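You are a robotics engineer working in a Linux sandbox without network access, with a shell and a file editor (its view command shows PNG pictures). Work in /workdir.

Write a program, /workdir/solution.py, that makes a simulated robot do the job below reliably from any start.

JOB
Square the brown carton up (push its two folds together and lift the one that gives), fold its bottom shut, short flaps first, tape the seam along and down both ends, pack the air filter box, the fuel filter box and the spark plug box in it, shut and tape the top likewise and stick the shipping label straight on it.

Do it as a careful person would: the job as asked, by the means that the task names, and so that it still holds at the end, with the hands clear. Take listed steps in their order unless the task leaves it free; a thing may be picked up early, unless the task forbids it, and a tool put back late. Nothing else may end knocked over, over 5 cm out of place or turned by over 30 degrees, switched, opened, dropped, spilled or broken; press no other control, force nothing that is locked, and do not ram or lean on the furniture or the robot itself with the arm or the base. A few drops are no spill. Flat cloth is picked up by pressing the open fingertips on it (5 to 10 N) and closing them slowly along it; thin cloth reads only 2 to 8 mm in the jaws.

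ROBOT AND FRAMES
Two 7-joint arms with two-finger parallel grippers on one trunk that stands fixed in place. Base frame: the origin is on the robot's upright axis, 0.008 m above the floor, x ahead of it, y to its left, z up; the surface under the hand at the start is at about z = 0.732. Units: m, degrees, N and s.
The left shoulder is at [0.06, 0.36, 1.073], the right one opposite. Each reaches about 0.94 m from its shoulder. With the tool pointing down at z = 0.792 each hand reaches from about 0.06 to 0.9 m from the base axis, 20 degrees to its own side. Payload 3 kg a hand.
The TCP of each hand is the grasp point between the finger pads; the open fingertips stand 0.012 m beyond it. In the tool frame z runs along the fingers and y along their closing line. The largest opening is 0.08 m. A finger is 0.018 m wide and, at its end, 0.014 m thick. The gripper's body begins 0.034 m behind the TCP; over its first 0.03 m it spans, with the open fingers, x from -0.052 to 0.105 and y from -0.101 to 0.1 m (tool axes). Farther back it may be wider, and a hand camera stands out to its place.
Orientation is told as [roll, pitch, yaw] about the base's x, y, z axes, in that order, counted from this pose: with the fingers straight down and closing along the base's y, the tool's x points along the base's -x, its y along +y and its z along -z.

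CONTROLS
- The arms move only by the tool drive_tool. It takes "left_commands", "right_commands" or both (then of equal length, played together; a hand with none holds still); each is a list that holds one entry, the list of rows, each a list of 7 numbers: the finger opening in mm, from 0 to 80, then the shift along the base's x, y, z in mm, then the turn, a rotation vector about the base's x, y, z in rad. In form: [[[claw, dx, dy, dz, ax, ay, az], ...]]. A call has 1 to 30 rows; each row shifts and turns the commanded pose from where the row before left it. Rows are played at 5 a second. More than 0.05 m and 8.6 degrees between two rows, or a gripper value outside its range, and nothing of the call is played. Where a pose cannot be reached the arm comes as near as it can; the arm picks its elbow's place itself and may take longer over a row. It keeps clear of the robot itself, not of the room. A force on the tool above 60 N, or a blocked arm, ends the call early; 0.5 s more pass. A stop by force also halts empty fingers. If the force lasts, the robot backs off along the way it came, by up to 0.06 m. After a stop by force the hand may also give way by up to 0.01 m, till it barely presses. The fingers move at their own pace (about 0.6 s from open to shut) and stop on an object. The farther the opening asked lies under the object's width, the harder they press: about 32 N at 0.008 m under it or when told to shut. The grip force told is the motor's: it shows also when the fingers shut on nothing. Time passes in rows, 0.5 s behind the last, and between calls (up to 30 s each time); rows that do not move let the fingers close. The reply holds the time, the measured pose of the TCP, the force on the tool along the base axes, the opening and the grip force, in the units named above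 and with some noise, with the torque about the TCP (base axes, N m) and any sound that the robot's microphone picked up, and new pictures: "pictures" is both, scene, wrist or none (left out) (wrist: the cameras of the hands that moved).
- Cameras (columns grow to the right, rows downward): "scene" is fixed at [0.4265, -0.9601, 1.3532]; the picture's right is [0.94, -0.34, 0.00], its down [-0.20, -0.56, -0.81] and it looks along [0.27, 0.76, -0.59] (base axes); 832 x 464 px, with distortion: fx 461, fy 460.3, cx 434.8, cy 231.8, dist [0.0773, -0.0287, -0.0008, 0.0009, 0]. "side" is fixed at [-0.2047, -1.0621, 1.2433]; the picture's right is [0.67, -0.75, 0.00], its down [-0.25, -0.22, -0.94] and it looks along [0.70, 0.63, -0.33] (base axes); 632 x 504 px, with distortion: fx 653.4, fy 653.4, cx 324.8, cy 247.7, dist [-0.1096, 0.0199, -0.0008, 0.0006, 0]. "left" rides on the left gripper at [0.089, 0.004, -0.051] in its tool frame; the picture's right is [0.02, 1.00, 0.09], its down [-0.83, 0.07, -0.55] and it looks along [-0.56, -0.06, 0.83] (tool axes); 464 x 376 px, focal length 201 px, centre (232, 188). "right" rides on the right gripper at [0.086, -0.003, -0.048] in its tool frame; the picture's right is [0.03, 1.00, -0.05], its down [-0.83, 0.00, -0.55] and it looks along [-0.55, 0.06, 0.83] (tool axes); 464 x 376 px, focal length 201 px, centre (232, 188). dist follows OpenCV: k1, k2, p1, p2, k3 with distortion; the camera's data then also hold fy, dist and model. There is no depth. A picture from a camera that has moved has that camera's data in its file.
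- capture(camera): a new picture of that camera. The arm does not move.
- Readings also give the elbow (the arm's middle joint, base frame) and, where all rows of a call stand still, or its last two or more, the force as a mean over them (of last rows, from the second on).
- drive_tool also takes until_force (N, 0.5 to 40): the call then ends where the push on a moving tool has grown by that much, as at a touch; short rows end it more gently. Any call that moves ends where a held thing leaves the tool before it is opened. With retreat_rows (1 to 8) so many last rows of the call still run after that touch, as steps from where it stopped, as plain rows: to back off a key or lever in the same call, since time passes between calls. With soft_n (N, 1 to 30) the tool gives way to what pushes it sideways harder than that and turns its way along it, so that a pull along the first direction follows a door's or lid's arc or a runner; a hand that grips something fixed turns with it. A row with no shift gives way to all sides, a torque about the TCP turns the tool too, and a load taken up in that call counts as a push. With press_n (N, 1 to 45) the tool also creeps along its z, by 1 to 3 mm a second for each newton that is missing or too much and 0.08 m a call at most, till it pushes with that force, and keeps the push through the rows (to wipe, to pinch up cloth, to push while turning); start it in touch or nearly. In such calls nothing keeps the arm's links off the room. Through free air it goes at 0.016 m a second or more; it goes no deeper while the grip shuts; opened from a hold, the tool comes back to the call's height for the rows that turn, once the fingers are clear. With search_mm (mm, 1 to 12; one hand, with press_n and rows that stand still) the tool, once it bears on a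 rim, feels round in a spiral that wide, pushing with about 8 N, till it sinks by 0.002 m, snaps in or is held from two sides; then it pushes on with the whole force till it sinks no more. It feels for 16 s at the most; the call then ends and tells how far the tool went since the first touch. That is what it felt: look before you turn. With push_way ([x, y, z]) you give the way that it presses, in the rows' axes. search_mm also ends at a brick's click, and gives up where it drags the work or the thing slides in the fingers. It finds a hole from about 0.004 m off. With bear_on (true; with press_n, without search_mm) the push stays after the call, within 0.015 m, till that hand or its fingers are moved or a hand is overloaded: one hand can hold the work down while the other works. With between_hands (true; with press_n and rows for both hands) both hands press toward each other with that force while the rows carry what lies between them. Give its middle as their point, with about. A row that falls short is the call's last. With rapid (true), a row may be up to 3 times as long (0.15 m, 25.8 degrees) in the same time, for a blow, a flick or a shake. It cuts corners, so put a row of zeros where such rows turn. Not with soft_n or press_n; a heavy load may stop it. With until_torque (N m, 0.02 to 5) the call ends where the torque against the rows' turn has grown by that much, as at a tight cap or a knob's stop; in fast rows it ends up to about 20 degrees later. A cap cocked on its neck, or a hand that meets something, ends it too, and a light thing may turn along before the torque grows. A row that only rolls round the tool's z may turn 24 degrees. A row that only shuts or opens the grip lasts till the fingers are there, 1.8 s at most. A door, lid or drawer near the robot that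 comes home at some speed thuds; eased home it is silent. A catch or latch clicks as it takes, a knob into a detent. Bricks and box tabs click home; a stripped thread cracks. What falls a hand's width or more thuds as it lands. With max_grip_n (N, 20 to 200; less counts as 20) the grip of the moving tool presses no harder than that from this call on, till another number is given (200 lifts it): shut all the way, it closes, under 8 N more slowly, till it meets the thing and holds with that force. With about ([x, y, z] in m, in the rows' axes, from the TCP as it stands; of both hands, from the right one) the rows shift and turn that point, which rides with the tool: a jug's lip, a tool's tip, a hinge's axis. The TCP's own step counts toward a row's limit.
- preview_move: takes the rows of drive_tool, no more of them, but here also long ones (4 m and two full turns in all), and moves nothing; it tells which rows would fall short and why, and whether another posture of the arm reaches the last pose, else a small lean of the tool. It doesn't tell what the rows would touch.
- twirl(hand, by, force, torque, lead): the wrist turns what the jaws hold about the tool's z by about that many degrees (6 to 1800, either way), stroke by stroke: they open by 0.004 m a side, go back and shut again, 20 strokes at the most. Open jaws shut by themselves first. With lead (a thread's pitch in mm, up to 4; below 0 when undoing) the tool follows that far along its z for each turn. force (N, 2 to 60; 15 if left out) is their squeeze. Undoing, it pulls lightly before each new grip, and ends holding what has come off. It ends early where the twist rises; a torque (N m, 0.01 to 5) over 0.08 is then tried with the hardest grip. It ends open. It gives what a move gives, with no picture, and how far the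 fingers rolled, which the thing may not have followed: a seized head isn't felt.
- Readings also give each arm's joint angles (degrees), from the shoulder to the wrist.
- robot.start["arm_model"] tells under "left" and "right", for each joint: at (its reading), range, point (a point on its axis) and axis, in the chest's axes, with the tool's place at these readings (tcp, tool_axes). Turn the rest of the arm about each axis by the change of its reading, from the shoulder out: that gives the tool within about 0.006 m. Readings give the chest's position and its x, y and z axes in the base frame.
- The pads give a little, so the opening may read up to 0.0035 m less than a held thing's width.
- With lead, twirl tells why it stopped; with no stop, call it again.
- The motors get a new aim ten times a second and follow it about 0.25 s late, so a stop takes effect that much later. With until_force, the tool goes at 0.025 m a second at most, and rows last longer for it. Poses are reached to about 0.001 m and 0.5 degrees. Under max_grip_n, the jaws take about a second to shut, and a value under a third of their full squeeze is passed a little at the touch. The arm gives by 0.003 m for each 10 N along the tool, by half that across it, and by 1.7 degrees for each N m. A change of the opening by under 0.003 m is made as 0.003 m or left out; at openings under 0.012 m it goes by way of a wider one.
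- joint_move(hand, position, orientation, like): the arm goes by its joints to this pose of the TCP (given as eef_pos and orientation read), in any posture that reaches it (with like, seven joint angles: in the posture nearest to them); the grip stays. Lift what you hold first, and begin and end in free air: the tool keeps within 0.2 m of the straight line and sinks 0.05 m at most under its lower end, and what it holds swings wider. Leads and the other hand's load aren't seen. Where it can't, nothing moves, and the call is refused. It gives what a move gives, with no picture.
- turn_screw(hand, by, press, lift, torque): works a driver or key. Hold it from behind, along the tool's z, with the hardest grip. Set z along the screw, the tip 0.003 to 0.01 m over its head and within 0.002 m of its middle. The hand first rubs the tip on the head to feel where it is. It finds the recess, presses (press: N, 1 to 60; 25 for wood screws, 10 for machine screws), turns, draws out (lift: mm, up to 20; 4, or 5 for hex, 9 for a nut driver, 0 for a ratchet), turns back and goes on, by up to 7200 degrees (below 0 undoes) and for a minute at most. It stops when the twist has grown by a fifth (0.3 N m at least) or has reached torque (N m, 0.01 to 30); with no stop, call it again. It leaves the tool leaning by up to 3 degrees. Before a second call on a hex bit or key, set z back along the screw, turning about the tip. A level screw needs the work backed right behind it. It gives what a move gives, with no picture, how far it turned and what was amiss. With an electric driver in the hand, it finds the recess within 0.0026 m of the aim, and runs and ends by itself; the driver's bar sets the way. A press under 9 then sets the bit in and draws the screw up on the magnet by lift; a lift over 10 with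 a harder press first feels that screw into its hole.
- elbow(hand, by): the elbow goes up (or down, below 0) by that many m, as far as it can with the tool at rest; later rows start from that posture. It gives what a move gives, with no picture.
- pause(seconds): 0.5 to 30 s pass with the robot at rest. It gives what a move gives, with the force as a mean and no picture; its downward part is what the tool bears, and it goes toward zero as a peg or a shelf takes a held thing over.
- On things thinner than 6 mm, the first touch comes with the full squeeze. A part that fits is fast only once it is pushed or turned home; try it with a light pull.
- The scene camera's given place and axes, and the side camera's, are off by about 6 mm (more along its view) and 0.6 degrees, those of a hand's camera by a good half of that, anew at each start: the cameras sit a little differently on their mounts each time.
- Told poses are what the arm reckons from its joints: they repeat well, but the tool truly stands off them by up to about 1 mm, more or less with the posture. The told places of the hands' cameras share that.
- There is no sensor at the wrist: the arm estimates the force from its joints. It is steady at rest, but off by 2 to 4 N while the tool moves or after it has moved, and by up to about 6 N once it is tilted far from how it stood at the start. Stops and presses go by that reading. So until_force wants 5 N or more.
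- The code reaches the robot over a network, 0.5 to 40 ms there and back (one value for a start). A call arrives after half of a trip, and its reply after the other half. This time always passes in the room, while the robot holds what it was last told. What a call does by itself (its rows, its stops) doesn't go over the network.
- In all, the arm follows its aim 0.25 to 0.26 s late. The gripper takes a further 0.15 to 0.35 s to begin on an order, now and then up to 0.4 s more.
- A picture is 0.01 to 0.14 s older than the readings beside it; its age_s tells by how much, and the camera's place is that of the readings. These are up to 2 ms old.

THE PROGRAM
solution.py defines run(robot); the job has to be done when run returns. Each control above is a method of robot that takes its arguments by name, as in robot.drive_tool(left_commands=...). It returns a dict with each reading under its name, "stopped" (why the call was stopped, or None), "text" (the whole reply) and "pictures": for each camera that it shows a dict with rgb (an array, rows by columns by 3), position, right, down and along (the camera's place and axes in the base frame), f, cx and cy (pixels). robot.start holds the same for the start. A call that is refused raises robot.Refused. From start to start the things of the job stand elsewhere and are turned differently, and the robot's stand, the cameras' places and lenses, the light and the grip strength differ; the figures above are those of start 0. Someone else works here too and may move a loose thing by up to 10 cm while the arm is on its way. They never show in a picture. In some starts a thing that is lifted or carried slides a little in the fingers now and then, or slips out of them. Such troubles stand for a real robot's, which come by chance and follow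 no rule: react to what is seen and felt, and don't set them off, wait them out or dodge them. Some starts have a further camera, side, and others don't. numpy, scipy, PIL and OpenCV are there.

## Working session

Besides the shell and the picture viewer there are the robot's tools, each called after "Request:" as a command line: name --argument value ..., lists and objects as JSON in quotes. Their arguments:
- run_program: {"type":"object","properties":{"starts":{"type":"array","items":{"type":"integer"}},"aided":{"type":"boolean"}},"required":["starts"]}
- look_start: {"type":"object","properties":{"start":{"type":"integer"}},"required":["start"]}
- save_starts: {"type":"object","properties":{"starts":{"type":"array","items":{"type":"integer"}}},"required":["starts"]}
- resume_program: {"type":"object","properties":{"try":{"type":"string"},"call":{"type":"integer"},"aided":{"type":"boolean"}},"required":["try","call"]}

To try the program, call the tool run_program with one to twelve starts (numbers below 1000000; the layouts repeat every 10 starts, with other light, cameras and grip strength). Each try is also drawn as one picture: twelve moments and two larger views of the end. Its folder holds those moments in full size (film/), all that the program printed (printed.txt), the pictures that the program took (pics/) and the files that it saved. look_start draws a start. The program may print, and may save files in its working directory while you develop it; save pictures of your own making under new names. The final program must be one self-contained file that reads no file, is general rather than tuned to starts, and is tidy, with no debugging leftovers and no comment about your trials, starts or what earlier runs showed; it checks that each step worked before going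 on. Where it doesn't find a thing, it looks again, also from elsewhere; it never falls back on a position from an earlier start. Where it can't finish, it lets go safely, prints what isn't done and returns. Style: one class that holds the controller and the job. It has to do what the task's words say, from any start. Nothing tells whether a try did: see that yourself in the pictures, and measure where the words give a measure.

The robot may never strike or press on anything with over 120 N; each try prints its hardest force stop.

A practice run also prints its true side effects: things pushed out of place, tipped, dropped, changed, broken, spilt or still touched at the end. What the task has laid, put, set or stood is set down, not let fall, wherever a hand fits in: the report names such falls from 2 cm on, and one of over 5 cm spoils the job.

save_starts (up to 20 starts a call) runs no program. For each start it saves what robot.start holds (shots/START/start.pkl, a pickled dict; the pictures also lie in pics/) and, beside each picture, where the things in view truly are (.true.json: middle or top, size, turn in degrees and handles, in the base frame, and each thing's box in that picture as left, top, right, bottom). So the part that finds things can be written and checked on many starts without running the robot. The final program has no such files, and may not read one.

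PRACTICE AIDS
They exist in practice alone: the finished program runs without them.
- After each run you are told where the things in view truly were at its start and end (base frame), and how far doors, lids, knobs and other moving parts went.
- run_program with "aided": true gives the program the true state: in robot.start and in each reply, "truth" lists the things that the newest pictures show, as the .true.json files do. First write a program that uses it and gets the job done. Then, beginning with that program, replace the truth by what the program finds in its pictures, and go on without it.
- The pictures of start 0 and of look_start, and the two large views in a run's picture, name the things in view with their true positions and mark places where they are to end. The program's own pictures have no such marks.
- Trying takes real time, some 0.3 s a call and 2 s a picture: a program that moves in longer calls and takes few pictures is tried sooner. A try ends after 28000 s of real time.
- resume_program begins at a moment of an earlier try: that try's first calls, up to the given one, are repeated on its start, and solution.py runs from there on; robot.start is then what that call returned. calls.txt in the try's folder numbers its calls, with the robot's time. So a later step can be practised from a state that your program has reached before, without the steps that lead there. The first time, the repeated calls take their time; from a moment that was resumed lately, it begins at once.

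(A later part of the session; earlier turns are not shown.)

```bash
cd /workdir; cat src/d_control.py src/f_planning.py
```

```text
class CartonPacker:
    """The controller and the job. A step that fails raises RuntimeError."""

    def __init__(self, robot):
        self.robot = robot
        self.reading = robot.start
        self.heard = ''
        self.aimed = {hand: (*self.pose(hand), 80) for hand in HANDS}
        self.mount = {hand: within(inverse(self.pose(hand)), camera_pose(robot.start['pictures'][hand])) for hand in HANDS}
        self.camera_error = {hand: np.zeros(6) for hand in HANDS}
        self.balance = {}
        self.held = {}
        self.table = 0.74
        self.table_edges = []
        self.frames, self.boxes, self.homes = {}, {}, {}
        self.forms = {'carton': [FLAT_ANGLE], 'gun': [], 'feeder': [], 'label': [], 'board': [], **{name: [1, 0] for name in GOODS}}
        self.stances = dict.fromkeys(self.forms, 0)
        self.middle = 0
        self.flaws = []
        self.squaring_place = self.work_place = self.gun_rest = self.swept = None

    # ------------------------------------------------------------ readings

    def call(self, control, **arguments):
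        try:
            reply = getattr(self.robot, control)(**arguments)
        except self.robot.Refused as refusal:
            raise RuntimeError(f'{control} was refused: {refusal}') from None
        if 'left_eef_pos' in reply:
            self.reading = reply
        self.heard += ' '.join(line for line in reply['text'].splitlines() if 'heard' in line)
        return reply

    def pose(self, hand):
        turned = Rotation.from_euler('xyz', self.reading[hand + '_orientation'], degrees=True)
        return np.array(self.reading[hand + '_eef_pos']), turned.as_matrix() @ TOOL_DOWN

    def joints(self, hand):
        return np.radians(self.reading[hand + '_joint angles'])

    def force(self, hand):
        return np.array(self.reading[hand + '_ft_force'])

    def torque(self, hand):
        return np.array(self.reading[hand + '_ft_torque'])

    def gap(self, hand):
        return self.reading[hand + '_finger_gap']

    # ------------------------------------------------------------ motion

    def move(self, paths, step=0.04, swing=8.0, hold=0, slack=0.014, **options):
        """Takes the hands through their waypoints together. Returns whether a guard stopped them."""
        rows = {hand: [] for hand in paths}
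        aimed = dict(self.aimed)
        for i in range(max(map(len, paths.values()))):
            goals = {hand: path[min(i, len(path) - 1)] for hand, path in paths.items()}
            legs = {hand: (goal[0] - aimed[hand][0], rotvec(goal[1] @ aimed[hand][1].T)) for hand, goal in goals.items()}
            count = int(np.ceil(max(max(np.linalg.norm(shift) / step, np.degrees(np.linalg.norm(spin)) / swing, 1)
                                    for shift, spin in legs.values()) - 1e-6))
            for hand, (shift, spin) in legs.items():
                aimed[hand] = (*goals[hand], aimed[hand][2])[:3]
                rows[hand] += [np.r_[aimed[hand][2], shift * 1000 / count, spin / count].tolist()] * count
        for hand in paths:
            rows[hand] += [[float(aimed[hand][2])] + [0.0] * 6] * hold
        self.aimed = aimed
        for first in range(0, len(rows[hand]), 30):
            reply = self.call('drive_tool', **{h + '_commands': [rows[h][first:first + 30]] for h in paths}, **options)
            why = reply['stopped']
            for hand in HANDS:
                if why or hand + ' hand out of reach' in reply['text']:
                    self.aimed = {**self.aimed, hand: (*self.pose(hand), aimed[hand][2])}
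            if why and 'left the tool' in why:
                self.lose_load()
                raise RuntimeError('it slipped out of the fingers')
            if why and 'until_force' in options and 'limit' not in why:
                return True
            if why:
                raise RuntimeError(why.split(' (the readings')[0])
        for hand in paths:
            if apart(self.aimed[hand], aimed[hand]) > slack:
                raise RuntimeError(f'the {hand} hand fell short of its aim')
        return False

    def lose_load(self):
        """What was held is taken to lie under the hand until it is found again."""
        for hand, (name, grip) in self.held.items():
            self.note(name, self.resting(name, place_of(within(self.pose(hand), inverse(grip)))))
        self.held = {}

    def nudge(self, hand, by, **options):
        return self.move({hand: [shifted(self.aimed[hand], by)]}, **options)

    def grip(self, hand, opening, force=200):
        self.move({hand: [opened(self.aimed[hand], opening)]}, hold=2, max_grip_n=force)

    def obstacles(self, *left_out):
        return [box for name, boxes in self.boxes.items() if name not in left_out for box in boxes]

    def arm(self, hand, joints):
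        """The spheres of an arm with what it holds, for each row of joints."""
        load = ()
        if hand in self.held:
            name, grip = self.held[hand]
            load = np.vstack([filled(within(inverse(grip), box)) for box in self.model(name, self.forms[name])[2]])
        return arm_spheres(hand, joints, self.aimed[hand][2], load)

    def raised(self, hand, pose, level):
        """The pose lifted to a level, and drawn toward the shoulder as far as reach asks."""
        if level <= pose[0][2]:
            return pose
        lifted = shifted(pose, (level - pose[0][2]) * Z)
        choices = [shifted(lifted, unit((SHOULDER[hand] - pose[0]) * LEVEL) * d) for d in np.arange(0, 0.13, 0.01)]
        return choices[np.argmax(np.isfinite(easiest(hand, choices)[1]))]

    def route(self, hand, path):
        """The lowest way to the start of a path that is clear, or else the clearest, and its distance from the other arm."""
        now, other = self.joints(hand), self.arm(OTHER[hand], self.joints(OTHER[hand])[None])[0]
        obstacles = self.obstacles(*[name for name, _ in self.held.values()])

        def way(leave, arrive):
            up, over = self.raised(hand, self.aimed[hand], leave), self.raised(hand, path[0], arrive)
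            begin = now if leave <= self.aimed[hand][0][2] else first_posture(hand, [up], now, other, 10)
            joints = np.linspace(begin, first_posture(hand, [over] + path, now, other), 25)
            spheres, (places, axes) = self.arm(hand, joints), arm_frames(hand, joints)[1]
            if hand in self.held:
                sag = (np.linspace(up[0], over[0], 25) - places) * Z
                places, spheres[..., :3] = places + sag, spheres[..., :3] + sag[:, None]
            distance = separation(np.vstack([*spheres, spheres[-1] + np.r_[path[0][0] - over[0], 0]]), other)
            room = min(clearance(spheres, obstacles), (spheres[..., 2] - spheres[..., 3]).min() - self.table + 0.01)
            return min(room, 0.025) + min(distance, 0.025), distance, up, list(zip(places, axes))[3:-1:3] + [over], joints[-1]

        levels, ways = self.table + np.r_[0, np.arange(0.12, 0.5, 0.04)], []
        for level in levels:
            ways.append(way(level, level))
            if ways[-1][0] == 0.05:
                break
        top = np.argmax([merit for merit, *_ in ways])
        lower = (way(*ends) for low in levels[:top] for ends in ((levels[top], low), (low, levels[top])) if hand in self.held)
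        return next((choice for choice in lower if choice[0] >= ways[top][0]), ways[top])[1:]

    def travel(self, hand, path, beside=False):
        """Goes through free air to the start of a path. The other arm makes way, unless it is at work."""
        path = [(*path[i], self.aimed[hand][2])[:3] for i in np.unique(np.linspace(0, len(path) - 1, 5).astype(int))]
        distance, up, across, posture = self.route(hand, path)
        for aside in () if beside or OTHER[hand] in self.held else (0.42, 0.7):
            if distance < 0.05:
                self.retire(OTHER[hand], aside)
                distance, up, across, posture = self.route(hand, path)
        if up[0][2] > self.aimed[hand][0][2] + 0.001:
            self.move({hand: [up]}, slack=0.06)
        if hand in self.held or apart(up, across[-1]) < 0.05 or not self.swing_to(hand, across[-1], posture):
            if distance < 0:
                raise RuntimeError('the arms are in each other\'s way')
            self.move({hand: across if apart(up, across[-1]) > 0.05 else across[-1:]}, step=0.025)
        if apart(self.aimed[hand], path[0]) > 0.0001 or self.aimed[hand][2] != path[0][2]:
            self.move({hand: [path[0]]})

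    def swing_to(self, hand, pose, posture):
        angles = Rotation.from_matrix(pose[1] @ TOOL_DOWN).as_euler('xyz', degrees=True)
        try:
            reply = self.call('joint_move', hand=hand, position=pose[0].tolist(), orientation=angles.tolist(),
                              like=np.degrees(posture).tolist())
        except RuntimeError:
            return False
        self.aimed[hand] = opened(self.pose(hand) if reply['stopped'] else pose, self.aimed[hand][2])
        if reply['stopped']:
            raise RuntimeError(reply['stopped'])
        return True

    def travel_both(self, paths):
        self.travel('left', paths['left'])
        self.travel('right', paths['right'], beside=True)
        self.confirm_carton()

    def retire(self, hand, aside=0.42):
        self.travel(hand, [(np.array([0.45, aside * SIDE[hand], 1.04]), TOOL_DOWN, 80)], beside=True)

    # ------------------------------------------------------------ planning

    def burden(self, frame, paths, room, footing):
        """How hard some work is at a place, and the spheres that it sweeps there."""
        swept, strain = [placed_spheres(frame, room)], 0
        for hand, path in placed(frame, paths).items():
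            joints, strains = easiest(hand, path, 40)
            strain = max(strain, min(strains.max(), 10 + np.isinf(strains).sum()))
            swept.append(arm_spheres(hand, joints[np.isfinite(strains)]).reshape(-1, 4))
        swept = np.vstack(swept)
        tight = max(0.03 - clearance(swept, self.obstacles('carton', *GOODS)), 0)
        overhang = max(0.005 - self.inset(corners(within(frame, footing))).min(), 0)
        return strain + (tight / 0.02) ** 2 + (overhang / 0.025) ** 2, swept

    def best_place_for(self, work, places, reluctance):
        """The place that suits some work best: the best of the given ones, and then of those next to it."""
        def cost(place):
            return self.burden(level_frame(*place, self.table), *work)[0] + reluctance(place)

        best = min(places, key=cost)
        for steps in ((0.015, 0.025, 5), (0.007, 0.012, 2.5)):
            best = min((np.add(best, np.multiply(steps, way)) for way in itertools.product((0, -1, 1), repeat=3)), key=cost)
        return level_frame(*best, self.table)

    def choose_places(self):
        """Where the carton is squared up and where it is closed: within reach of both arms and clear of all that stays."""
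        squaring, closing = squaring_work(), closing_work()
        now, flat = self.frames['carton'], filled(FLAT_CARTON, 0.006)
        fixed = self.obstacles('carton', *GOODS)
        room = min(clearance(placed_spheres(now, flat), fixed), 0.015)

        def slide(place):
            return np.vstack([placed_spheres(blend(now, level_frame(*place, self.table), share), flat) for share in (0.2, 0.5, 1)])

        def sliding(place):
            far = np.linalg.norm((np.array(place) - place_of(now)) / (0.5, 0.5, 60))
            return far + 0.3 * (far > 0.001) + (max(room - clearance(slide(place), fixed), 0) / 0.006) ** 2

        self.work_place = self.best_place_for(closing, itertools.product((0.62, 0.65, 0.68), np.arange(-0.25, 0.16, 0.05), (-20, -10)),
                                              lambda place: (place[1] + 0.08) ** 2 * 8 + ((place[2] + 14) / 25) ** 2)
        places = itertools.product((0.64, 0.68, 0.72), np.arange(-0.2, 0.21, 0.05), (-105, -93, -81, -69))
        self.squaring_place = self.best_place_for(squaring, [place_of(now), *places], sliding)
        self.swept = np.vstack([self.burden(self.work_place, *closing)[1], self.burden(self.squaring_place, *squaring)[1],
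                                slide(place_of(self.squaring_place))])
        self.swept = self.swept[self.swept[:, 2] - self.swept[:, 3] < self.table + 0.09]

    def grips(self, name):
        """The ways to take a thing, as (hand, waypoint in its frame, reluctance); those without reluctance suit its use."""
        tilts = (0, -15, 15, -24, 24, -32, 32)
        middle, _, half = self.model(name, self.forms[name])[1][0]
        if name == 'gun':
            return [('right', shifted(gun_grip(lean, tilt), (middle[2] - GUN_HEIGHT) * Z), abs(lean - 8) / 100 + abs(tilt) / 40)
                    for lean in (8, -15, 30) for tilt in tilts]
        variants = [(27, tilt, 0) for tilt in tilts] + [(lean, 0, 0) for lean in (0, 45)]
        variants += [(45, tilt, skew) for tilt in tilts[:5] for skew in (-25, 25)]
        return [(hand, box_grip(2 * half, way, lean, tilt, skew), abs(lean - 27) / 200 + abs(tilt) / 40 + abs(skew) / 40)
                for hand in HANDS for way in (1, -1) for lean, tilt, skew in variants]

    def grip_costs(self, grips, frame, obstacles):
        """How hard each grip is for a thing that lies at a place."""
        costs = []
        for hand, grip, reluctance in grips:
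            point = within(frame, grip)
            joints, strain = easiest(hand, [point, shifted(point, 0.05 * Z)], 60)
            spheres = arm_spheres(hand, joints, grip[2])
            room = min(clearance(spheres, obstacles), (spheres[:, :-4, 2] - spheres[:, :-4, 3]).min() - self.table)
            costs.append(strain.max() + reluctance + (max(0.01 - room, 0) / 0.01) ** 2)
        return np.array(costs)

    def release(self, name, hand, grip, frame):
        """How hard it is to set a thing down at a place, and the tool's pose there. What doesn't lie flat is tipped over."""
        body = np.vstack([corners(box) for box in self.model(name, self.forms[name])[2]]) - grip[0]
        tilts = (0, -15, 15, -24, 24) if not self.stances[name] else (-38,) if name == 'gun' else (-44, 44)
        grips = [(hand, shifted(settled(grip, tilt), -(grip[0][2] + (body @ turn(X, tilt)[2]).min()) * Z), abs(tilt) / 20) for tilt in tilts]
        costs = self.grip_costs(grips, frame, self.obstacles(name))
        return costs.min(), grips[costs.argmin()][1]

    def free_places(self, near, radius):
        """Places on the table that are free so far around, the nearest first."""
        places = GRID[::6, ::6].reshape(-1, 3) + self.table * Z
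        places = places[(self.inset(places) > radius) & (places[:, 0] < 0.9)]
        return (place for place in places[np.argsort(np.linalg.norm(places - near, axis=1))]
                if clearance(np.r_[place, radius], self.obstacles()) > 0)

    def awkwardness(self, name, frame):
        """How badly a place suits a thing that has to stay out of the way and be taken later."""
        boxes = [within(frame, box) for box in self.model(name, self.forms[name])[2]]
        inside = self.inset(np.vstack([corners(box) for box in boxes])).min()
        cost = (max(0.02 - min(clearance(self.swept, boxes), inside + 0.01), 0) / 0.012) ** 2
        if cost > 4:
            return cost
        later = [within(self.work_place, box) for box in standing_carton(LID, 90, (-55, 0, -55, 0))]
        proper = [grip for grip in self.grips(name) if not grip[2]]
        return cost + min(self.grip_costs(proper, frame, self.obstacles(name, 'carton') + later).min(), 4)

    def parking_place(self, name):
        """A good place for a thing that it can be carried to from where it lies."""
        grips, others, now = self.grips(name), self.obstacles(name), self.frames[name]
        here = self.grip_costs(grips, now, others)
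        usable = np.argsort(here)[:8]
        own = np.vstack([filled(box) for box in self.model(name, self.forms[name])[2]])
        best = np.inf, now
        for place in self.free_places(now[0], 0.0 if name == 'gun' else 0.04):
            far = 2 * np.linalg.norm(place - now[0])
            if far + here.min() > best[0]:
                break
            for yaw in np.arange(-90, 91, 30):
                frame = place, turn(Z, yaw) @ now[1]
                cost = far + abs(yaw) / 600 + (max(0.03 - clearance(placed_spheres(frame, own), others), 0) / 0.012) ** 2
                cost += self.awkwardness(name, frame) if cost < min(best[0], 4) else np.inf
                if cost + here.min() < min(best[0], 6):
                    there = self.grip_costs([(grips[i][0], settled(grips[i][1]), 0) for i in usable], frame, others)
                    best = min(best, (cost + np.maximum(here[usable], there).min(), frame), key=lambda choice: choice[0])
        return best[1]
```

```bash
cd /workdir; cat src/g_handling.py; sed -n 1,200p src/h_job.py
```

```text
    # ------------------------------------------------------------ handling

    def touch(self, hand, way, force=6):
        """Moves on till the tool meets something, and returns where it stands then."""
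        if not self.nudge(hand, way, step=0.003, until_force=force):
            raise RuntimeError(f'the {hand} hand felt nothing')
        self.nudge(hand, 0.001 * unit(way), hold=1)
        return self.pose(hand)[0]

    def take(self, name, bias):
        """Grips a thing and lifts it; a bias adds to the cost of each way to take it. Returns the hand."""
        for _ in range(5):
            grips = self.grips(name)
            costs = self.grip_costs(grips, self.frames[name], self.obstacles(name)) + [bias(*grip) for grip in grips]
            if not np.isfinite(costs.min()):
                raise RuntimeError(f'the {name} is out of reach')
            hand, grip, _ = grips[costs.argmin()]
            planned = within(self.frames[name], grip)
            self.travel(hand, [opened(self.raised(hand, planned, planned[0][2] + 0.09), 80), planned])
            self.find(name, [self.picture(hand)])
            grip = self.grips(name)[costs.argmin()][1]
            goal = within(self.frames[name], grip)
            if apart(goal, planned) < 0.025 and apart(goal, self.aimed[hand]) < 0.16:
                break
        self.move({hand: [shifted(goal, 0.03 * Z)]})
        if self.move({hand: [goal]}, until_force=10):
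            raise RuntimeError(f'the fingers met something over the {name}')
        width = 2 * self.model(name, self.forms[name])[1][0][2][1]
        self.grip(hand, 0, 200 if name == 'gun' else 20)
        if not 0.6 * width < self.gap(hand) < width + 0.022:
            raise RuntimeError(f'the fingers missed the {name}')
        self.held[hand] = name, settled(grip)
        self.homes.setdefault(name, self.frames[name])
        self.nudge(hand, 0.025 * Z, step=0.01)
        return hand

    def put(self, hand, frame):
        """Sets what a hand holds down on the table, and looks where it has come to lie."""
        name, grip = self.held[hand]
        goal = opened(within(frame, self.release(name, hand, grip, frame)[1]), 0)
        self.travel(hand, [shifted(goal, 0.03 * Z), goal])
        self.move({hand: [shifted(goal, -0.001 * Z)]}, step=0.004, until_force=8)
        self.let_go(hand, 80 if self.stances[name] else grip[2])
        self.note(name, frame)
        away = shifted(self.aimed[hand], 0.015 * Z - 0.025 * goal[1][:, 2])
        self.move({hand: [away, opened(self.raised(hand, away, goal[0][2] + 0.09), 80)]}, hold=1)
        self.find(name, [self.picture(hand)])

    def let_go(self, hand, opening):
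        """A box that has given way in the grip springs back by half."""
        name, _ = self.held.pop(hand)
        if name in GOODS and not self.stances[name]:
            scale, dent = self.forms[name]
            self.forms[name] = np.array([scale, max(dent, (GOODS[name][1] * scale - self.gap(hand) - 0.002) / 2)])
        self.grip(hand, opening)

    def relocate(self, name, frame):
        self.put(self.take(name, lambda hand, grip, _: self.release(name, hand, grip, frame)[0]), frame)

    def park(self, name):
        """Sees to it that a thing lies flat, out of the way and handy."""
        self.find(name)
        for _ in range(4):
            awkward = self.awkwardness(name, self.frames[name])
            better = self.parking_place(name) if awkward > 0.8 else self.frames[name]
            if not self.stances[name] and self.awkwardness(name, better) > awkward - 0.4:
                return
            self.relocate(name, better)

    def back_off(self):
        """Draws the hands back and up. A box or the gun is put back, or else lowered till it rests on something."""
        for hand in HANDS:
            with contextlib.suppress(RuntimeError):
                if self.aimed[hand][2] == 0 and hand not in self.held:
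                    self.grip(hand, min(1000 * self.gap(hand) + 20, 80))
                self.nudge(hand, 0.02 * Z - 0.04 * self.aimed[hand][1][:, 2], step=0.015)
        for hand in [hand for hand, (name, _) in self.held.items() if name != 'label']:
            with contextlib.suppress(RuntimeError):
                self.put(hand, self.frames[self.held[hand][0]])
            if hand in self.held:
                with contextlib.suppress(RuntimeError):
                    self.nudge(hand, (self.table - self.aimed[hand][0][2]) * Z, until_force=7)
            if hand in self.held:
                self.let_go(hand, 70)

    def attempt(self, step, *arguments, tries=4):
        """Each step begins by looking, so one that fails is begun again."""
        for left in reversed(range(tries)):
            try:
                return step(*arguments)
            except RuntimeError as trouble:
                print(f'{step.__name__}: {trouble}')
                self.back_off()
                if not left:
                    raise RuntimeError(trouble) from None

    # ------------------------------------------------------------ the job

    def survey(self):
        views = self.balance_colours(self.overview())
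        self.find_all(views)
        spot = next(self.free_places(np.array([0.6, -0.1, self.table]), 0.045))
        hand = 'left' if spot[1] > 0 else 'right'
        probes = [(hand, (TIP * Z, turn(Z, yaw) @ TOOL_DOWN, 15), 0) for yaw in range(-90, 90, 30)]
        probe = probes[self.grip_costs(probes, (spot, np.eye(3)), self.obstacles()).argmin()][1]
        self.travel(hand, [shifted(probe, spot + 0.03 * Z)])
        self.table = self.touch(hand, -0.06 * Z)[2] - TIP
        self.nudge(hand, 0.06 * Z)
        self.find('carton', views)
        self.calibrate_cameras()
        self.find_all(self.overview())

    def make_room(self):
        self.choose_places()
        for name in sorted(('gun', *GOODS), key=lambda name: self.grip_costs(self.grips(name), self.frames[name], self.obstacles(name)).min()):
            if self.awkwardness(name, self.frames[name]) > 0.8:
                self.attempt(self.park, name)

    def slide_carton(self):
        """Draws the flat carton under a hand's fingertips to where both arms reach its folds."""
        work = squaring_work()
        for _ in range(5):
            now, goal = self.frames['carton'], self.squaring_place
            if apart(now, goal) < 0.03 and self.burden(now, *work)[0] < self.burden(goal, *work)[0] + 0.4:
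                return
            presses = [(hand, (x * X + (3 * CARD + TIP) * Z, aim(sin(lean) * Y - cos(lean) * Z, -Y), 80), abs(x - WIDTH / 2) * 5 + lean / 100)
                       for hand in HANDS for x in (0.035, WIDTH / 2, 0.115) for lean in (0, 20)]
            hand, press, _ = presses[sum(self.grip_costs(presses, frame, self.obstacles('carton')) for frame in (now, goal)).argmin()]
            self.retire(OTHER[hand])
            self.find('carton', [self.view_from(hand, within(now, press)[0] + 0.3 * Z, within(now, press)[0])])
            if apart(now, self.frames['carton']) > 0.03:
                self.make_room()
                continue
            path = [within(blend(self.frames['carton'], goal, share), press) for share in np.linspace(0, 1, 6)]
            self.travel(hand, [shifted(path[0], 0.02 * Z)] + path)
            depth = self.touch(hand, -0.04 * Z, 8)[2] - path[0][0][2] - 0.002
            self.move({hand: [shifted(point, depth * Z) for point in path]}, step=0.01, swing=2)
            self.nudge(hand, 0.04 * Z, step=0.01)
            self.note('carton', goal)
            self.find('carton', [self.view_from(hand, path[-1][0] + 0.3 * Z, path[-1][0])])

    def square_up(self):
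        self.find('carton')
        angle = self.forms['carton'][0]
        paths = placed(self.frames['carton'], raising_paths(min(angle, 89)))
        outward = {hand: -SIDE[hand] * self.frames['carton'][1] @ X for hand in HANDS}
        self.travel_both({hand: [shifted(path[0], 0.008 * outward[hand] + 0.06 * Z)] + path for hand, path in paths.items()})
        self.move({hand: [shifted(path[0], 0.008 * outward[hand] + 0.008 * Z)] for hand, path in paths.items()})
        for hand in HANDS if angle < 6 else ['left']:
            lowest = min((self.aimed[hand][1] @ [x, 0, TIP])[2] for x in (-TIP_HALF, TIP_HALF))
            error = self.touch(hand, -0.025 * Z)[2] + lowest - self.table
            paths[hand] = [shifted(point, error * Z) for point in paths[hand]]
            self.nudge(hand, 0.005 * Z)
        self.move({hand: path[:3] for hand, path in paths.items()}, step=0.003, hold=1)
        self.move({hand: path[2:] for hand, path in paths.items()}, step=0.014, hold=1)
        self.move({'left': [shifted(paths['left'][-1], out * outward['left'] + up * Z) for out, up in ((0.015, 0.015), (0.06, 0.16), (0.2, 0.24))]})
        beyond = [at_lifted_fold(a, 0, 0.006 * sin(a)) for a in (*range(95, 131, 5), 133)]
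        self.move(placed(self.frames['carton'], {'right': beyond}), step=0.02)
        self.call('pause', seconds=30)
        self.move(placed(self.frames['carton'], {'right': [at_lifted_fold(a, 0, 0.004) for a in (*range(130, 94, -5), 92)]}), step=0.02, hold=1)
        self.nudge('right', 0.06 * Z, step=0.01)
        self.note('carton', self.frames['carton'], [88])
        self.find('carton')
        if abs(self.forms['carton'][0] - 90) > 7:
            raise RuntimeError('the carton has not stayed square')

    def tip_over(self, axis, half, begin, first_roll, height, goal, end):
        """Clamps the carton between the hands at a point, gives it a quarter turn, and sets that point down in a goal frame."""
        frame = self.frames['carton']
        start = placed(frame, clamping_paths(axis, half, [(begin, first_roll, gap) for gap in (0.03, 0.012, -0.008)]))
        turning = joined(*[placed(blend(frame, goal, share), clamping_paths(axis, half, [
            ((begin + (end - begin) * share) * LEVEL + height * Z, first_roll - 90 * share, -0.008)])) for share in np.linspace(0, 1, 21)])
        finish = placed(goal, clamping_paths(axis, half, [(end + 0.0005 * Z, first_roll - 90, gap) for gap in (-0.008, 0.012, 0.03)]))
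        self.travel_both(joined(start, turning, finish))
        free = {hand: self.force(hand) for hand in HANDS}
        self.move(start, step=0.006, hold=2)
        if sum((free[hand] - self.force(hand)) @ frame[1] @ axis * SIDE[hand] for hand in HANDS) < 10:
            raise RuntimeError('the hands do not feel the carton between them')
        self.move(turning, step=0.014)
        self.move(finish, step=0.007)

    def stand_on_flaps(self):
        """Stands the tube up with its bottom flaps on top."""
        if not self.middle:
            angle = self.forms['carton'][0]
            goal = within(self.work_place, (0 * X, turn(Z, -QUARTER_TURN)))
            self.tip_over(X, ON_END, WIDTH / 2 * cos(angle) * X + ON_SIDE * Z, 20, 0.17, goal, ON_FLAPS * Z)
            self.middle = ON_FLAPS
            self.note('carton', goal, [angle, 0, 0, 0, 0])
        self.find('carton')

    def turn_lengthwise(self):
        """Takes the tube by its long flaps, turns it to its place and trues its corners."""
        for _ in range(4):
            frame, skew = self.frames['carton'], WIDTH / 2 * cos(self.forms['carton'][0])
            if apart(frame, self.work_place) < 0.012 and abs(skew) < 0.0016:
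                return
            turning = joined(*[placed(blend(frame, self.work_place, share), {
                hand: [shifted(path[0], -SIDE[hand] * skew * share * X)] for hand, path in pinching_paths(0.003, 0).items()})
                for share in np.linspace(0, 1, 20)])
            self.travel_both(joined(placed(frame, pinching_paths(0.04, 40)), turning))
            if self.move(placed(frame, pinching_paths(0, 40)), until_force=8):
                raise RuntimeError('a finger came down on a flap')
            self.move(placed(frame, pinching_paths(0, 0)), hold=2, max_grip_n=20)
            if min(map(self.gap, HANDS)) < 0.001:
                raise RuntimeError('the fingers missed a flap')
            self.move(turning, hold=2)
            for rise, opening in ((-0.003, 0), (-0.003, 40), (0.04, 40)):
                self.move({hand: [opened(shifted(path[-1], rise * Z), opening)] for hand, path in turning.items()}, hold=1)
            self.note('carton', self.work_place, [90, *self.forms['carton'][1:]])
            self.find('carton')

    def work_flaps(self, make_paths, *legs, dwell=0):
        """Takes both hands to the first stage of some work on two flaps and through its legs, resting before the last."""
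        paths = [placed(self.frames['carton'], make_paths(self.middle, stages)) for stages in legs]
        self.travel_both(joined(*paths))
        for leg in paths[:-1]:
            if self.move(leg, until_force=24):
                raise RuntimeError('a flap does not give')
        self.call('pause', seconds=dwell)
        self.move(paths[-1], step=0.012, slack=0.03)

    def spread_long_flaps(self):
        """Bends the long flaps outward, so that the hands get in between them."""
        angle, *flaps = self.forms['carton']
        if max(flaps[::2]) > -35:
            inside = -0.014 - FLAP * sin(max(*flaps[::2], 0))
            self.work_flaps(long_flap_paths, [(inside, 0.095, 20), (inside, 0.05, 20)] + [pulling_out(a) for a in range(0, 91, 10)],
                            [pulling_out(a) for a in range(80, 29, -10)] + [(0.03, 0.13, 20)], dwell=20)
            self.note('carton', self.frames['carton'], [angle, -50, flaps[1], -50, flaps[3]])
            self.find('carton')
            if max(self.forms['carton'][1::2]) > -35:
                raise RuntimeError('a long flap has not stayed out')

    def fold_short_flaps(self):
        """Bends the short flaps far enough in for them to spring back to level."""
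        self.spread_long_flaps()
        angle, *flaps = self.forms['carton']
        first = min(*flaps[1::2], 60)
        fold = [(a, np.interp(a, (0, 90), (0.05, 0.03)), 0) for a in np.linspace(first, 155, 17)]
        self.work_flaps(short_flap_paths, [(first, 0.1, 0.01), (first, 0.05, 0.01)] + fold,
                        [(a, 0.03, 0) for a in range(145, 69, -10)] + [(20, 0.1, 0)], dwell=30)
        self.note('carton', self.frames['carton'], [angle, flaps[0], 90, flaps[2], 90])
        self.find('carton')
        if min(self.forms['carton'][2::2]) < 78:
            raise RuntimeError('a short flap has not stayed down')

    def fold_long_flaps(self):
        angle, *flaps = self.forms['carton']
        fold = [pushing_in(a) for a in np.linspace(min(flaps[::2]) - 12, 98, 16)]
        self.work_flaps(long_flap_paths, [(fold[0][0] + 0.03, 0.09, 45), (fold[0][0] + 0.02, *fold[0][1:])] + fold,
                        [pushing_in(a) for a in range(90, 29, -10)] + [(0.05, 0.12, 30)], dwell=25)
        self.note('carton', self.frames['carton'], [angle, 50, 90, 50, 90])
        self.find('carton')
        if min(self.forms['carton'][1::2]) < 38:
            raise RuntimeError('a long flap has not stayed in')

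    def view_carton(self, hand, eye, target, body=None):
        """A view whose places are told from the middle of the lid."""
        origin, axes = shifted(self.frames['carton'], (self.middle + LID) * Z)
        return self.view_from(hand, origin + axes @ eye, origin + axes @ target, None if body is None else axes @ body)

    def gun_path(self, *stages):
        grip = opened(self.held['right'][1], 0)
        return placed(self.frames['carton'], {'right': [within(gun_at(self.middle, *stage), grip) for stage in stages]})

    def lid_path(self, *stages):
        return placed(self.frames['carton'], {'left': [on_lid(self.middle, *stage) for stage in stages]})

    def fetch_gun(self):
        self.park('gun')
        self.gun_rest = self.frames['gun']
        self.take('gun', lambda hand, grip, reluctance: np.inf if reluctance else 0)
        self.travel('right', self.gun_path((0.15, 0.075, 96), (0.15, -0.05, 96), (-0.05, 0, 40), (-0.122, -0.045, 40))['right'])
        self.find('carton', [self.view_carton('left', eye, -0.06 * Z) for eye in ((-0.12, 0.2, 0.16), (-0.24, 0.02, 0.15))])
        self.check_grip('right', [self.view_carton('left', (-0.1, 0.01, 0.2), (0.15, 0, 0.11), Z)])
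        if apart(self.held['right'][1], gun_grip()) > 0.015:
            raise RuntimeError('the gun has slid in the fingers')

    def press_roller(self, stage, axis, give):
        """Presses the roller on, along the lid (axis 0) or down (1), till the arm gives. Returns where it bears."""
        stage, lid = list(stage), shifted(self.frames['carton'], (self.middle + LID) * Z)
        for _ in range(5):
            stage[axis] += give
            self.move(self.gun_path(stage), step=0.004, hold=1)
            gun = within(inverse(lid), within(self.pose('right'), inverse(self.held['right'][1])))
            reached = (gun[0] + gun[1] @ GUN_ROLLER)[2 * axis]
            if (stage[axis] - reached) / give > 0.6:
                return reached
            stage[axis] = reached
        raise RuntimeError('the roller has not met the carton')

    def lay_tape(self):
        """Draws tape up the far end, along the seam and down the near end, while the left hand holds the flaps down."""
        self.travel('left', self.lid_path((-0.08, 0, 0.05))['left'])
```

```bash
cd /workdir; sed -n 200,411p src/h_job.py
```

```text
        self.travel('left', self.lid_path((-0.08, 0, 0.05))['left'])
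        self.move(self.lid_path((-0.08, 0, -0.0127)), step=0.008, hold=1)
        self.move(self.gun_path((0.152, 0.04, 96), (0.147, -TAPE_END, 96)))
        self.heard = ''
        far = self.press_roller((ON_END + ROLLER_RADIUS, -TAPE_END, 96), 0, -0.009)
        self.move(self.gun_path(*[(far + x, rise, 96) for x, rise in (
            (-0.01, -TAPE_END), (-0.01, -0.003), (-0.007, 0.006), (-0.01, 0.013), (-0.019, 0.014))]), step=0.005)
        if 'rip' not in self.heard:
            raise RuntimeError('the tape has not taken hold')
        top = self.press_roller((far - 0.024, ROLLER_RADIUS, 96), 1, -0.004)
        self.move(self.gun_path((far - 0.026, top - 0.004, 96), (0.017, top - 0.004, 96)), step=0.005)
        self.move(self.lid_path((-0.08, 0, 0.04), (-0.08, 0.2, 0.05)), step=0.015)
        self.move(self.gun_path(*np.linspace((0.017, top - 0.004, 96), (-0.053, top - 0.007, 40), 25)))
        self.travel('left', self.lid_path((0.04, 0.17, 0.055, 26))['left'])
        self.move(self.lid_path((0.04, 0.05, 0.025, 26)))
        self.move(self.lid_path((0.04, 0.05, -0.011, 26)), step=0.005, hold=1)
        near = far - 2 * (ON_END + ROLLER_RADIUS)
        self.move(self.gun_path(*[(near + x, top + rise, 40) for x, rise in (
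            (0.01, -0.007), (0, -0.004), (-0.009, -0.008), (-0.009, -0.018))]), step=0.004)
        near = self.press_roller((near, -0.009, 40), 0, 0.008)
        self.move(self.gun_path((near + 0.008, -0.01, 40), (near + 0.008, -TAPE_END, 40)), step=0.004)
        for slope in range(48, 73, 6):
            if not self.heard.endswith('snap'):
                self.move(self.gun_path((near, -TAPE_END - 0.002, slope)), swing=2, hold=2)
        self.move(self.gun_path((near - 0.038, -0.045, 60)), step=0.005)
        self.move(self.lid_path((0.04, 0.05, 0.04, 26), (0, 0.25, 0.06, 26)), step=0.02)
        self.note('carton', self.frames['carton'], [self.forms['carton'][0], 90, 90, 90, 90])

    def lay_gun_down(self, frame):
        if self.held:
            self.put('right', frame)
        else:
            self.find('gun')
        for _ in range(3):
            if self.stances['gun'] or apart(self.frames['gun'], frame) > 0.015:
                self.relocate('gun', frame)

    def tape_shows(self):
        """Whether the long flaps lie shut and a strip stands out from the card along the seam and down both ends."""
        views = [self.view_carton(hand, (-0.2 * SIDE[hand], 0, 0.11), -0.08 * SIDE[hand] * X) for hand in HANDS]
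        self.find('carton', views)
        origin, axes = shifted(self.frames['carton'], (self.middle + LID) * Z)
        for line in [np.linspace(-0.1 * X, 0.1 * X, 21)] + [np.linspace((x, 0, -0.012), (x, 0, -0.04), 8) for x in (-ON_END, ON_END)]:
            points, shows = origin + (line[:, None] + np.outer((-0.04, -0.01, 0.01, 0.04), Y)) @ axes.T, False
            for view in views if line[0, 2] == 0 else [views[int(line[0, 0] > 0)]]:
                tone = sample(view['tones'], project(view, points))
                shows |= np.linalg.norm(tone[:, [1, 2]] - tone[:, [0, 3]], axis=-1).min(1) > 0.1
            if shows.mean() < 0.7:
                return False
        return min(self.forms['carton'][1::2]) > 80

    def tape_seam(self):
        self.attempt(self.fetch_gun)
        self.lay_tape()
        self.attempt(self.lay_gun_down, self.gun_rest)
        if not self.tape_shows():
            raise RuntimeError('the tape does not lie as it should')

    def turn_over(self):
        self.find('carton')
        angle = self.forms['carton'][0]
        for stance, (begin, roll, height, end), middle, form in (
                (ON_FLAPS, (ON_FLAPS * Z, 45, 0.185, ON_END * Z), ON_END, [angle, 90, 90, 90, 90]),
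                (ON_END, (ON_END * Z - 0.035 * X, 62, 0.16, (LID + 0.035) * Z), LID, [180 - angle, 0, 0, 0, 0])):
            if self.middle == stance:
                self.tip_over(-Y, ON_SIDE, begin, roll, height, self.work_place, end)
                self.middle = middle
                self.note('carton', self.work_place, form)
                self.find('carton')

    def in_carton_frame(self, name):
        return (corners(self.boxes[name][0]) - self.frames['carton'][0]) @ self.frames['carton'][1]

    def packing_path(self, name, hand, grip):
        under = self.boxes['air filter box'][0][2][2] * 2 if name == 'fuel filter box' else 0.005
        beside = self.in_carton_frame('spark plug box')[:, 0].max() + self.boxes[name][0][2][1] + 0.003
        facing = 0 * X, turn(Z, 180 * (grip[1][0, 0] < 0))
        return [within(within(self.frames['carton'], pose), within(facing, opened(grip, 0)))
                for pose in packing_poses(name, hand, 2 * CARD + under, beside)]

    def stowed(self, name):
        """Whether a box lies in the carton, under its rim, clear of the short flaps' swing and of the next box's place."""
        x, _, z = self.in_carton_frame(name).T
        depth = LID + SHORT_CREASE - z
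        return (self.in_carton(self.frames[name][0]) and depth.min() > 0 and np.hypot(END_WALL - np.abs(x), depth).min() > FLAP - 0.012
                and (name != 'spark plug box' or x.max() < -0.019))

    def pack(self, name):
        def bias(hand, grip, reluctance):
            return np.inf if reluctance else easiest(hand, self.packing_path(name, hand, grip))[1].max()

        self.park(name)
        hand = self.take(name, bias)
        self.travel(hand, self.packing_path(name, hand, self.held[hand][1]))
        views = [self.picture(hand)]
        self.check_grip(hand, views)
        self.find('carton', views)
        grip = self.held[hand][1]
        path = self.packing_path(name, hand, grip)
        self.move({hand: path[:1]})
        if self.move({hand: path}, step=0.01, swing=3, until_force=9) and apart(self.aimed[hand], path[-1]) > 0.012:
            raise RuntimeError(f'the {name} met something on its way in')
        self.let_go(hand, 2000 * self.boxes[name][0][2][1] + 11)
        self.note(name, self.resting(name, place_of(within(self.aimed[hand], inverse(grip)))))
        self.move({hand: [opened(shifted(point, 0.025 * Z), self.aimed[hand][2]) for point in path[:0:-1]]}, step=0.01, swing=4)
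        self.move({hand: [opened(path[0], 80)]})
        self.find(name, [self.picture(hand)])
        if not self.stowed(name):
            raise RuntimeError(f'the {name} does not lie well in the carton')

    def label_place(self):
        return within(self.frames['carton'], (0.025 * Y + 2 * LID * Z, np.eye(3)))

    def peel_label(self):
        """Takes the label off its feeder by its free end."""
        def cost(choice):
            hand, way = choice
            return max(self.grip_costs([(hand, point, 0) for point in path], frame, self.obstacles(name)).max() for name, frame, path in (
                ('feeder', self.frames['feeder'], peeling_path(way)), ('carton', self.label_place(), laying_path(way))))

        for _ in range(4):
            hand, way = min(itertools.product(HANDS, (1, -1)), key=cost)
            top = self.frames['feeder'][0] + FEEDER[2] * Z
            self.find('feeder', [self.view_from(hand, top + 0.2 * Z - 0.08 * X, top)])
            planned = self.frames['feeder']
            self.travel(hand, [within(planned, point) for point in peeling_path(way)])
            self.find('feeder', [self.picture(hand)])
            if apart(planned, self.frames['feeder']) < 0.008:
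                break
        path = [within(self.frames['feeder'], point) for point in peeling_path(way)]
        if self.move({hand: path[:3]}, until_force=10):
            raise RuntimeError('the fingers met the feeder')
        self.grip(hand, 0, 20)
        self.move({hand: path[3:]}, step=0.006)
        if self.fit('feeder', [self.picture(hand)], place_of(self.frames['feeder']))[0] > 0.7:
            raise RuntimeError('the label is still on its feeder')
        self.held[hand] = 'label', label_grip(0.01 - LABEL[0] / 2, 0, 32, 0, way)

    def stick_label(self):
        """Lays the label on the lid, where the other hand pins it while the fingers are peeled off its glue."""
        if not self.held:
            raise RuntimeError('the label has left the fingers')
        (hand, (_, grip)), = self.held.items()
        other, laying = OTHER[hand], laying_path(np.sign(grip[1][1, 0]))
        self.travel(hand, [within(self.label_place(), point) for point in laying])
        self.find('carton', [self.view_carton(other, (0, -0.22 * SIDE[hand], 0.2), 0 * X)])
        place = self.label_place()
        pins = [within(place, pinning(other, rise)) for rise in (0.04, -0.005)]
        self.move({hand: [within(place, point) for point in laying]}, step=0.005)
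        self.travel(other, [shifted(pins[0], 0.1 * SIDE[other] * Y), *pins])
        self.move({other: pins[:1]})
        self.move({other: pins[1:]}, step=0.004, hold=1)
        self.let_go(hand, 16)
        self.nudge(hand, place[1] @ [-0.06, 0, 0], step=0.003)
        self.nudge(hand, place[1] @ [-0.08, 0, 0.05], step=0.01)
        self.move({other: pins[:1]}, step=0.005)
        self.note('label', place)

    def press_label(self):
        self.retire('left')
        presses = [within(self.frames['label'], (x * X + (TIP + rise) * Z, TOOL_DOWN, 36)) for x in (0.04, 0, -0.04) for rise in (0.04, -0.007, 0.02)]
        self.travel('right', presses)
        for i in range(0, len(presses), 3):
            self.move({'right': presses[i:i + 2]}, step=0.006, hold=3)
            self.move({'right': presses[i + 2:i + 3]}, step=0.006)
        views = [self.view_carton('right', (0, -0.03, 0.24), 0 * X)]
        self.find('carton', views)
        if not self.locate('label', views) or not self.in_carton(self.frames['label'][0]):
            raise RuntimeError('the label does not show on the lid')
        if abs(wrap(place_of(self.frames['label'])[2] - place_of(self.frames['carton'])[2])) > 8:
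            self.flaws.append('sticking the label on straight')

    def tidy_up(self):
        self.lay_gun_down(self.homes['gun'])
        for hand in HANDS:
            self.retire(hand)

    def steps(self):
        return [('finding the things', self.survey),
                ('making room', self.make_room),
                ('drawing the carton near', self.slide_carton),
                ('checking the cameras', self.calibrate_cameras),
                ('squaring the carton up', self.square_up),
                ('standing it bottom up', self.stand_on_flaps),
                ('turning it lengthwise', self.turn_lengthwise),
                ('folding the short bottom flaps', self.fold_short_flaps),
                ('folding the long bottom flaps', self.fold_long_flaps),
                ('taping the bottom', self.tape_seam),
                ('turning the carton over', self.turn_over),
                ('opening its top', self.spread_long_flaps),
                *[('packing the ' + name, self.pack, name) for name in GOODS],
                ('folding the short top flaps', self.fold_short_flaps),
                ('folding the long top flaps', self.fold_long_flaps),
                ('taping the top', self.tape_seam),
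                ('peeling the label off', self.peel_label),
                ('sticking it on', self.stick_label),
                ('pressing it down', self.press_label),
                ('putting the tape gun back', self.tidy_up)]

    def run(self):
        steps = self.steps()
        for i, (_, *step) in enumerate(steps):
            try:
                self.attempt(*step)
            except RuntimeError:
                self.flaws += [name for name, *_ in steps[i:]]
                break
        print('Not done: ' + ', '.join(self.flaws) if self.flaws else 'The carton is packed, taped and labelled.')


def run(robot):
    CartonPacker(robot).run()
```

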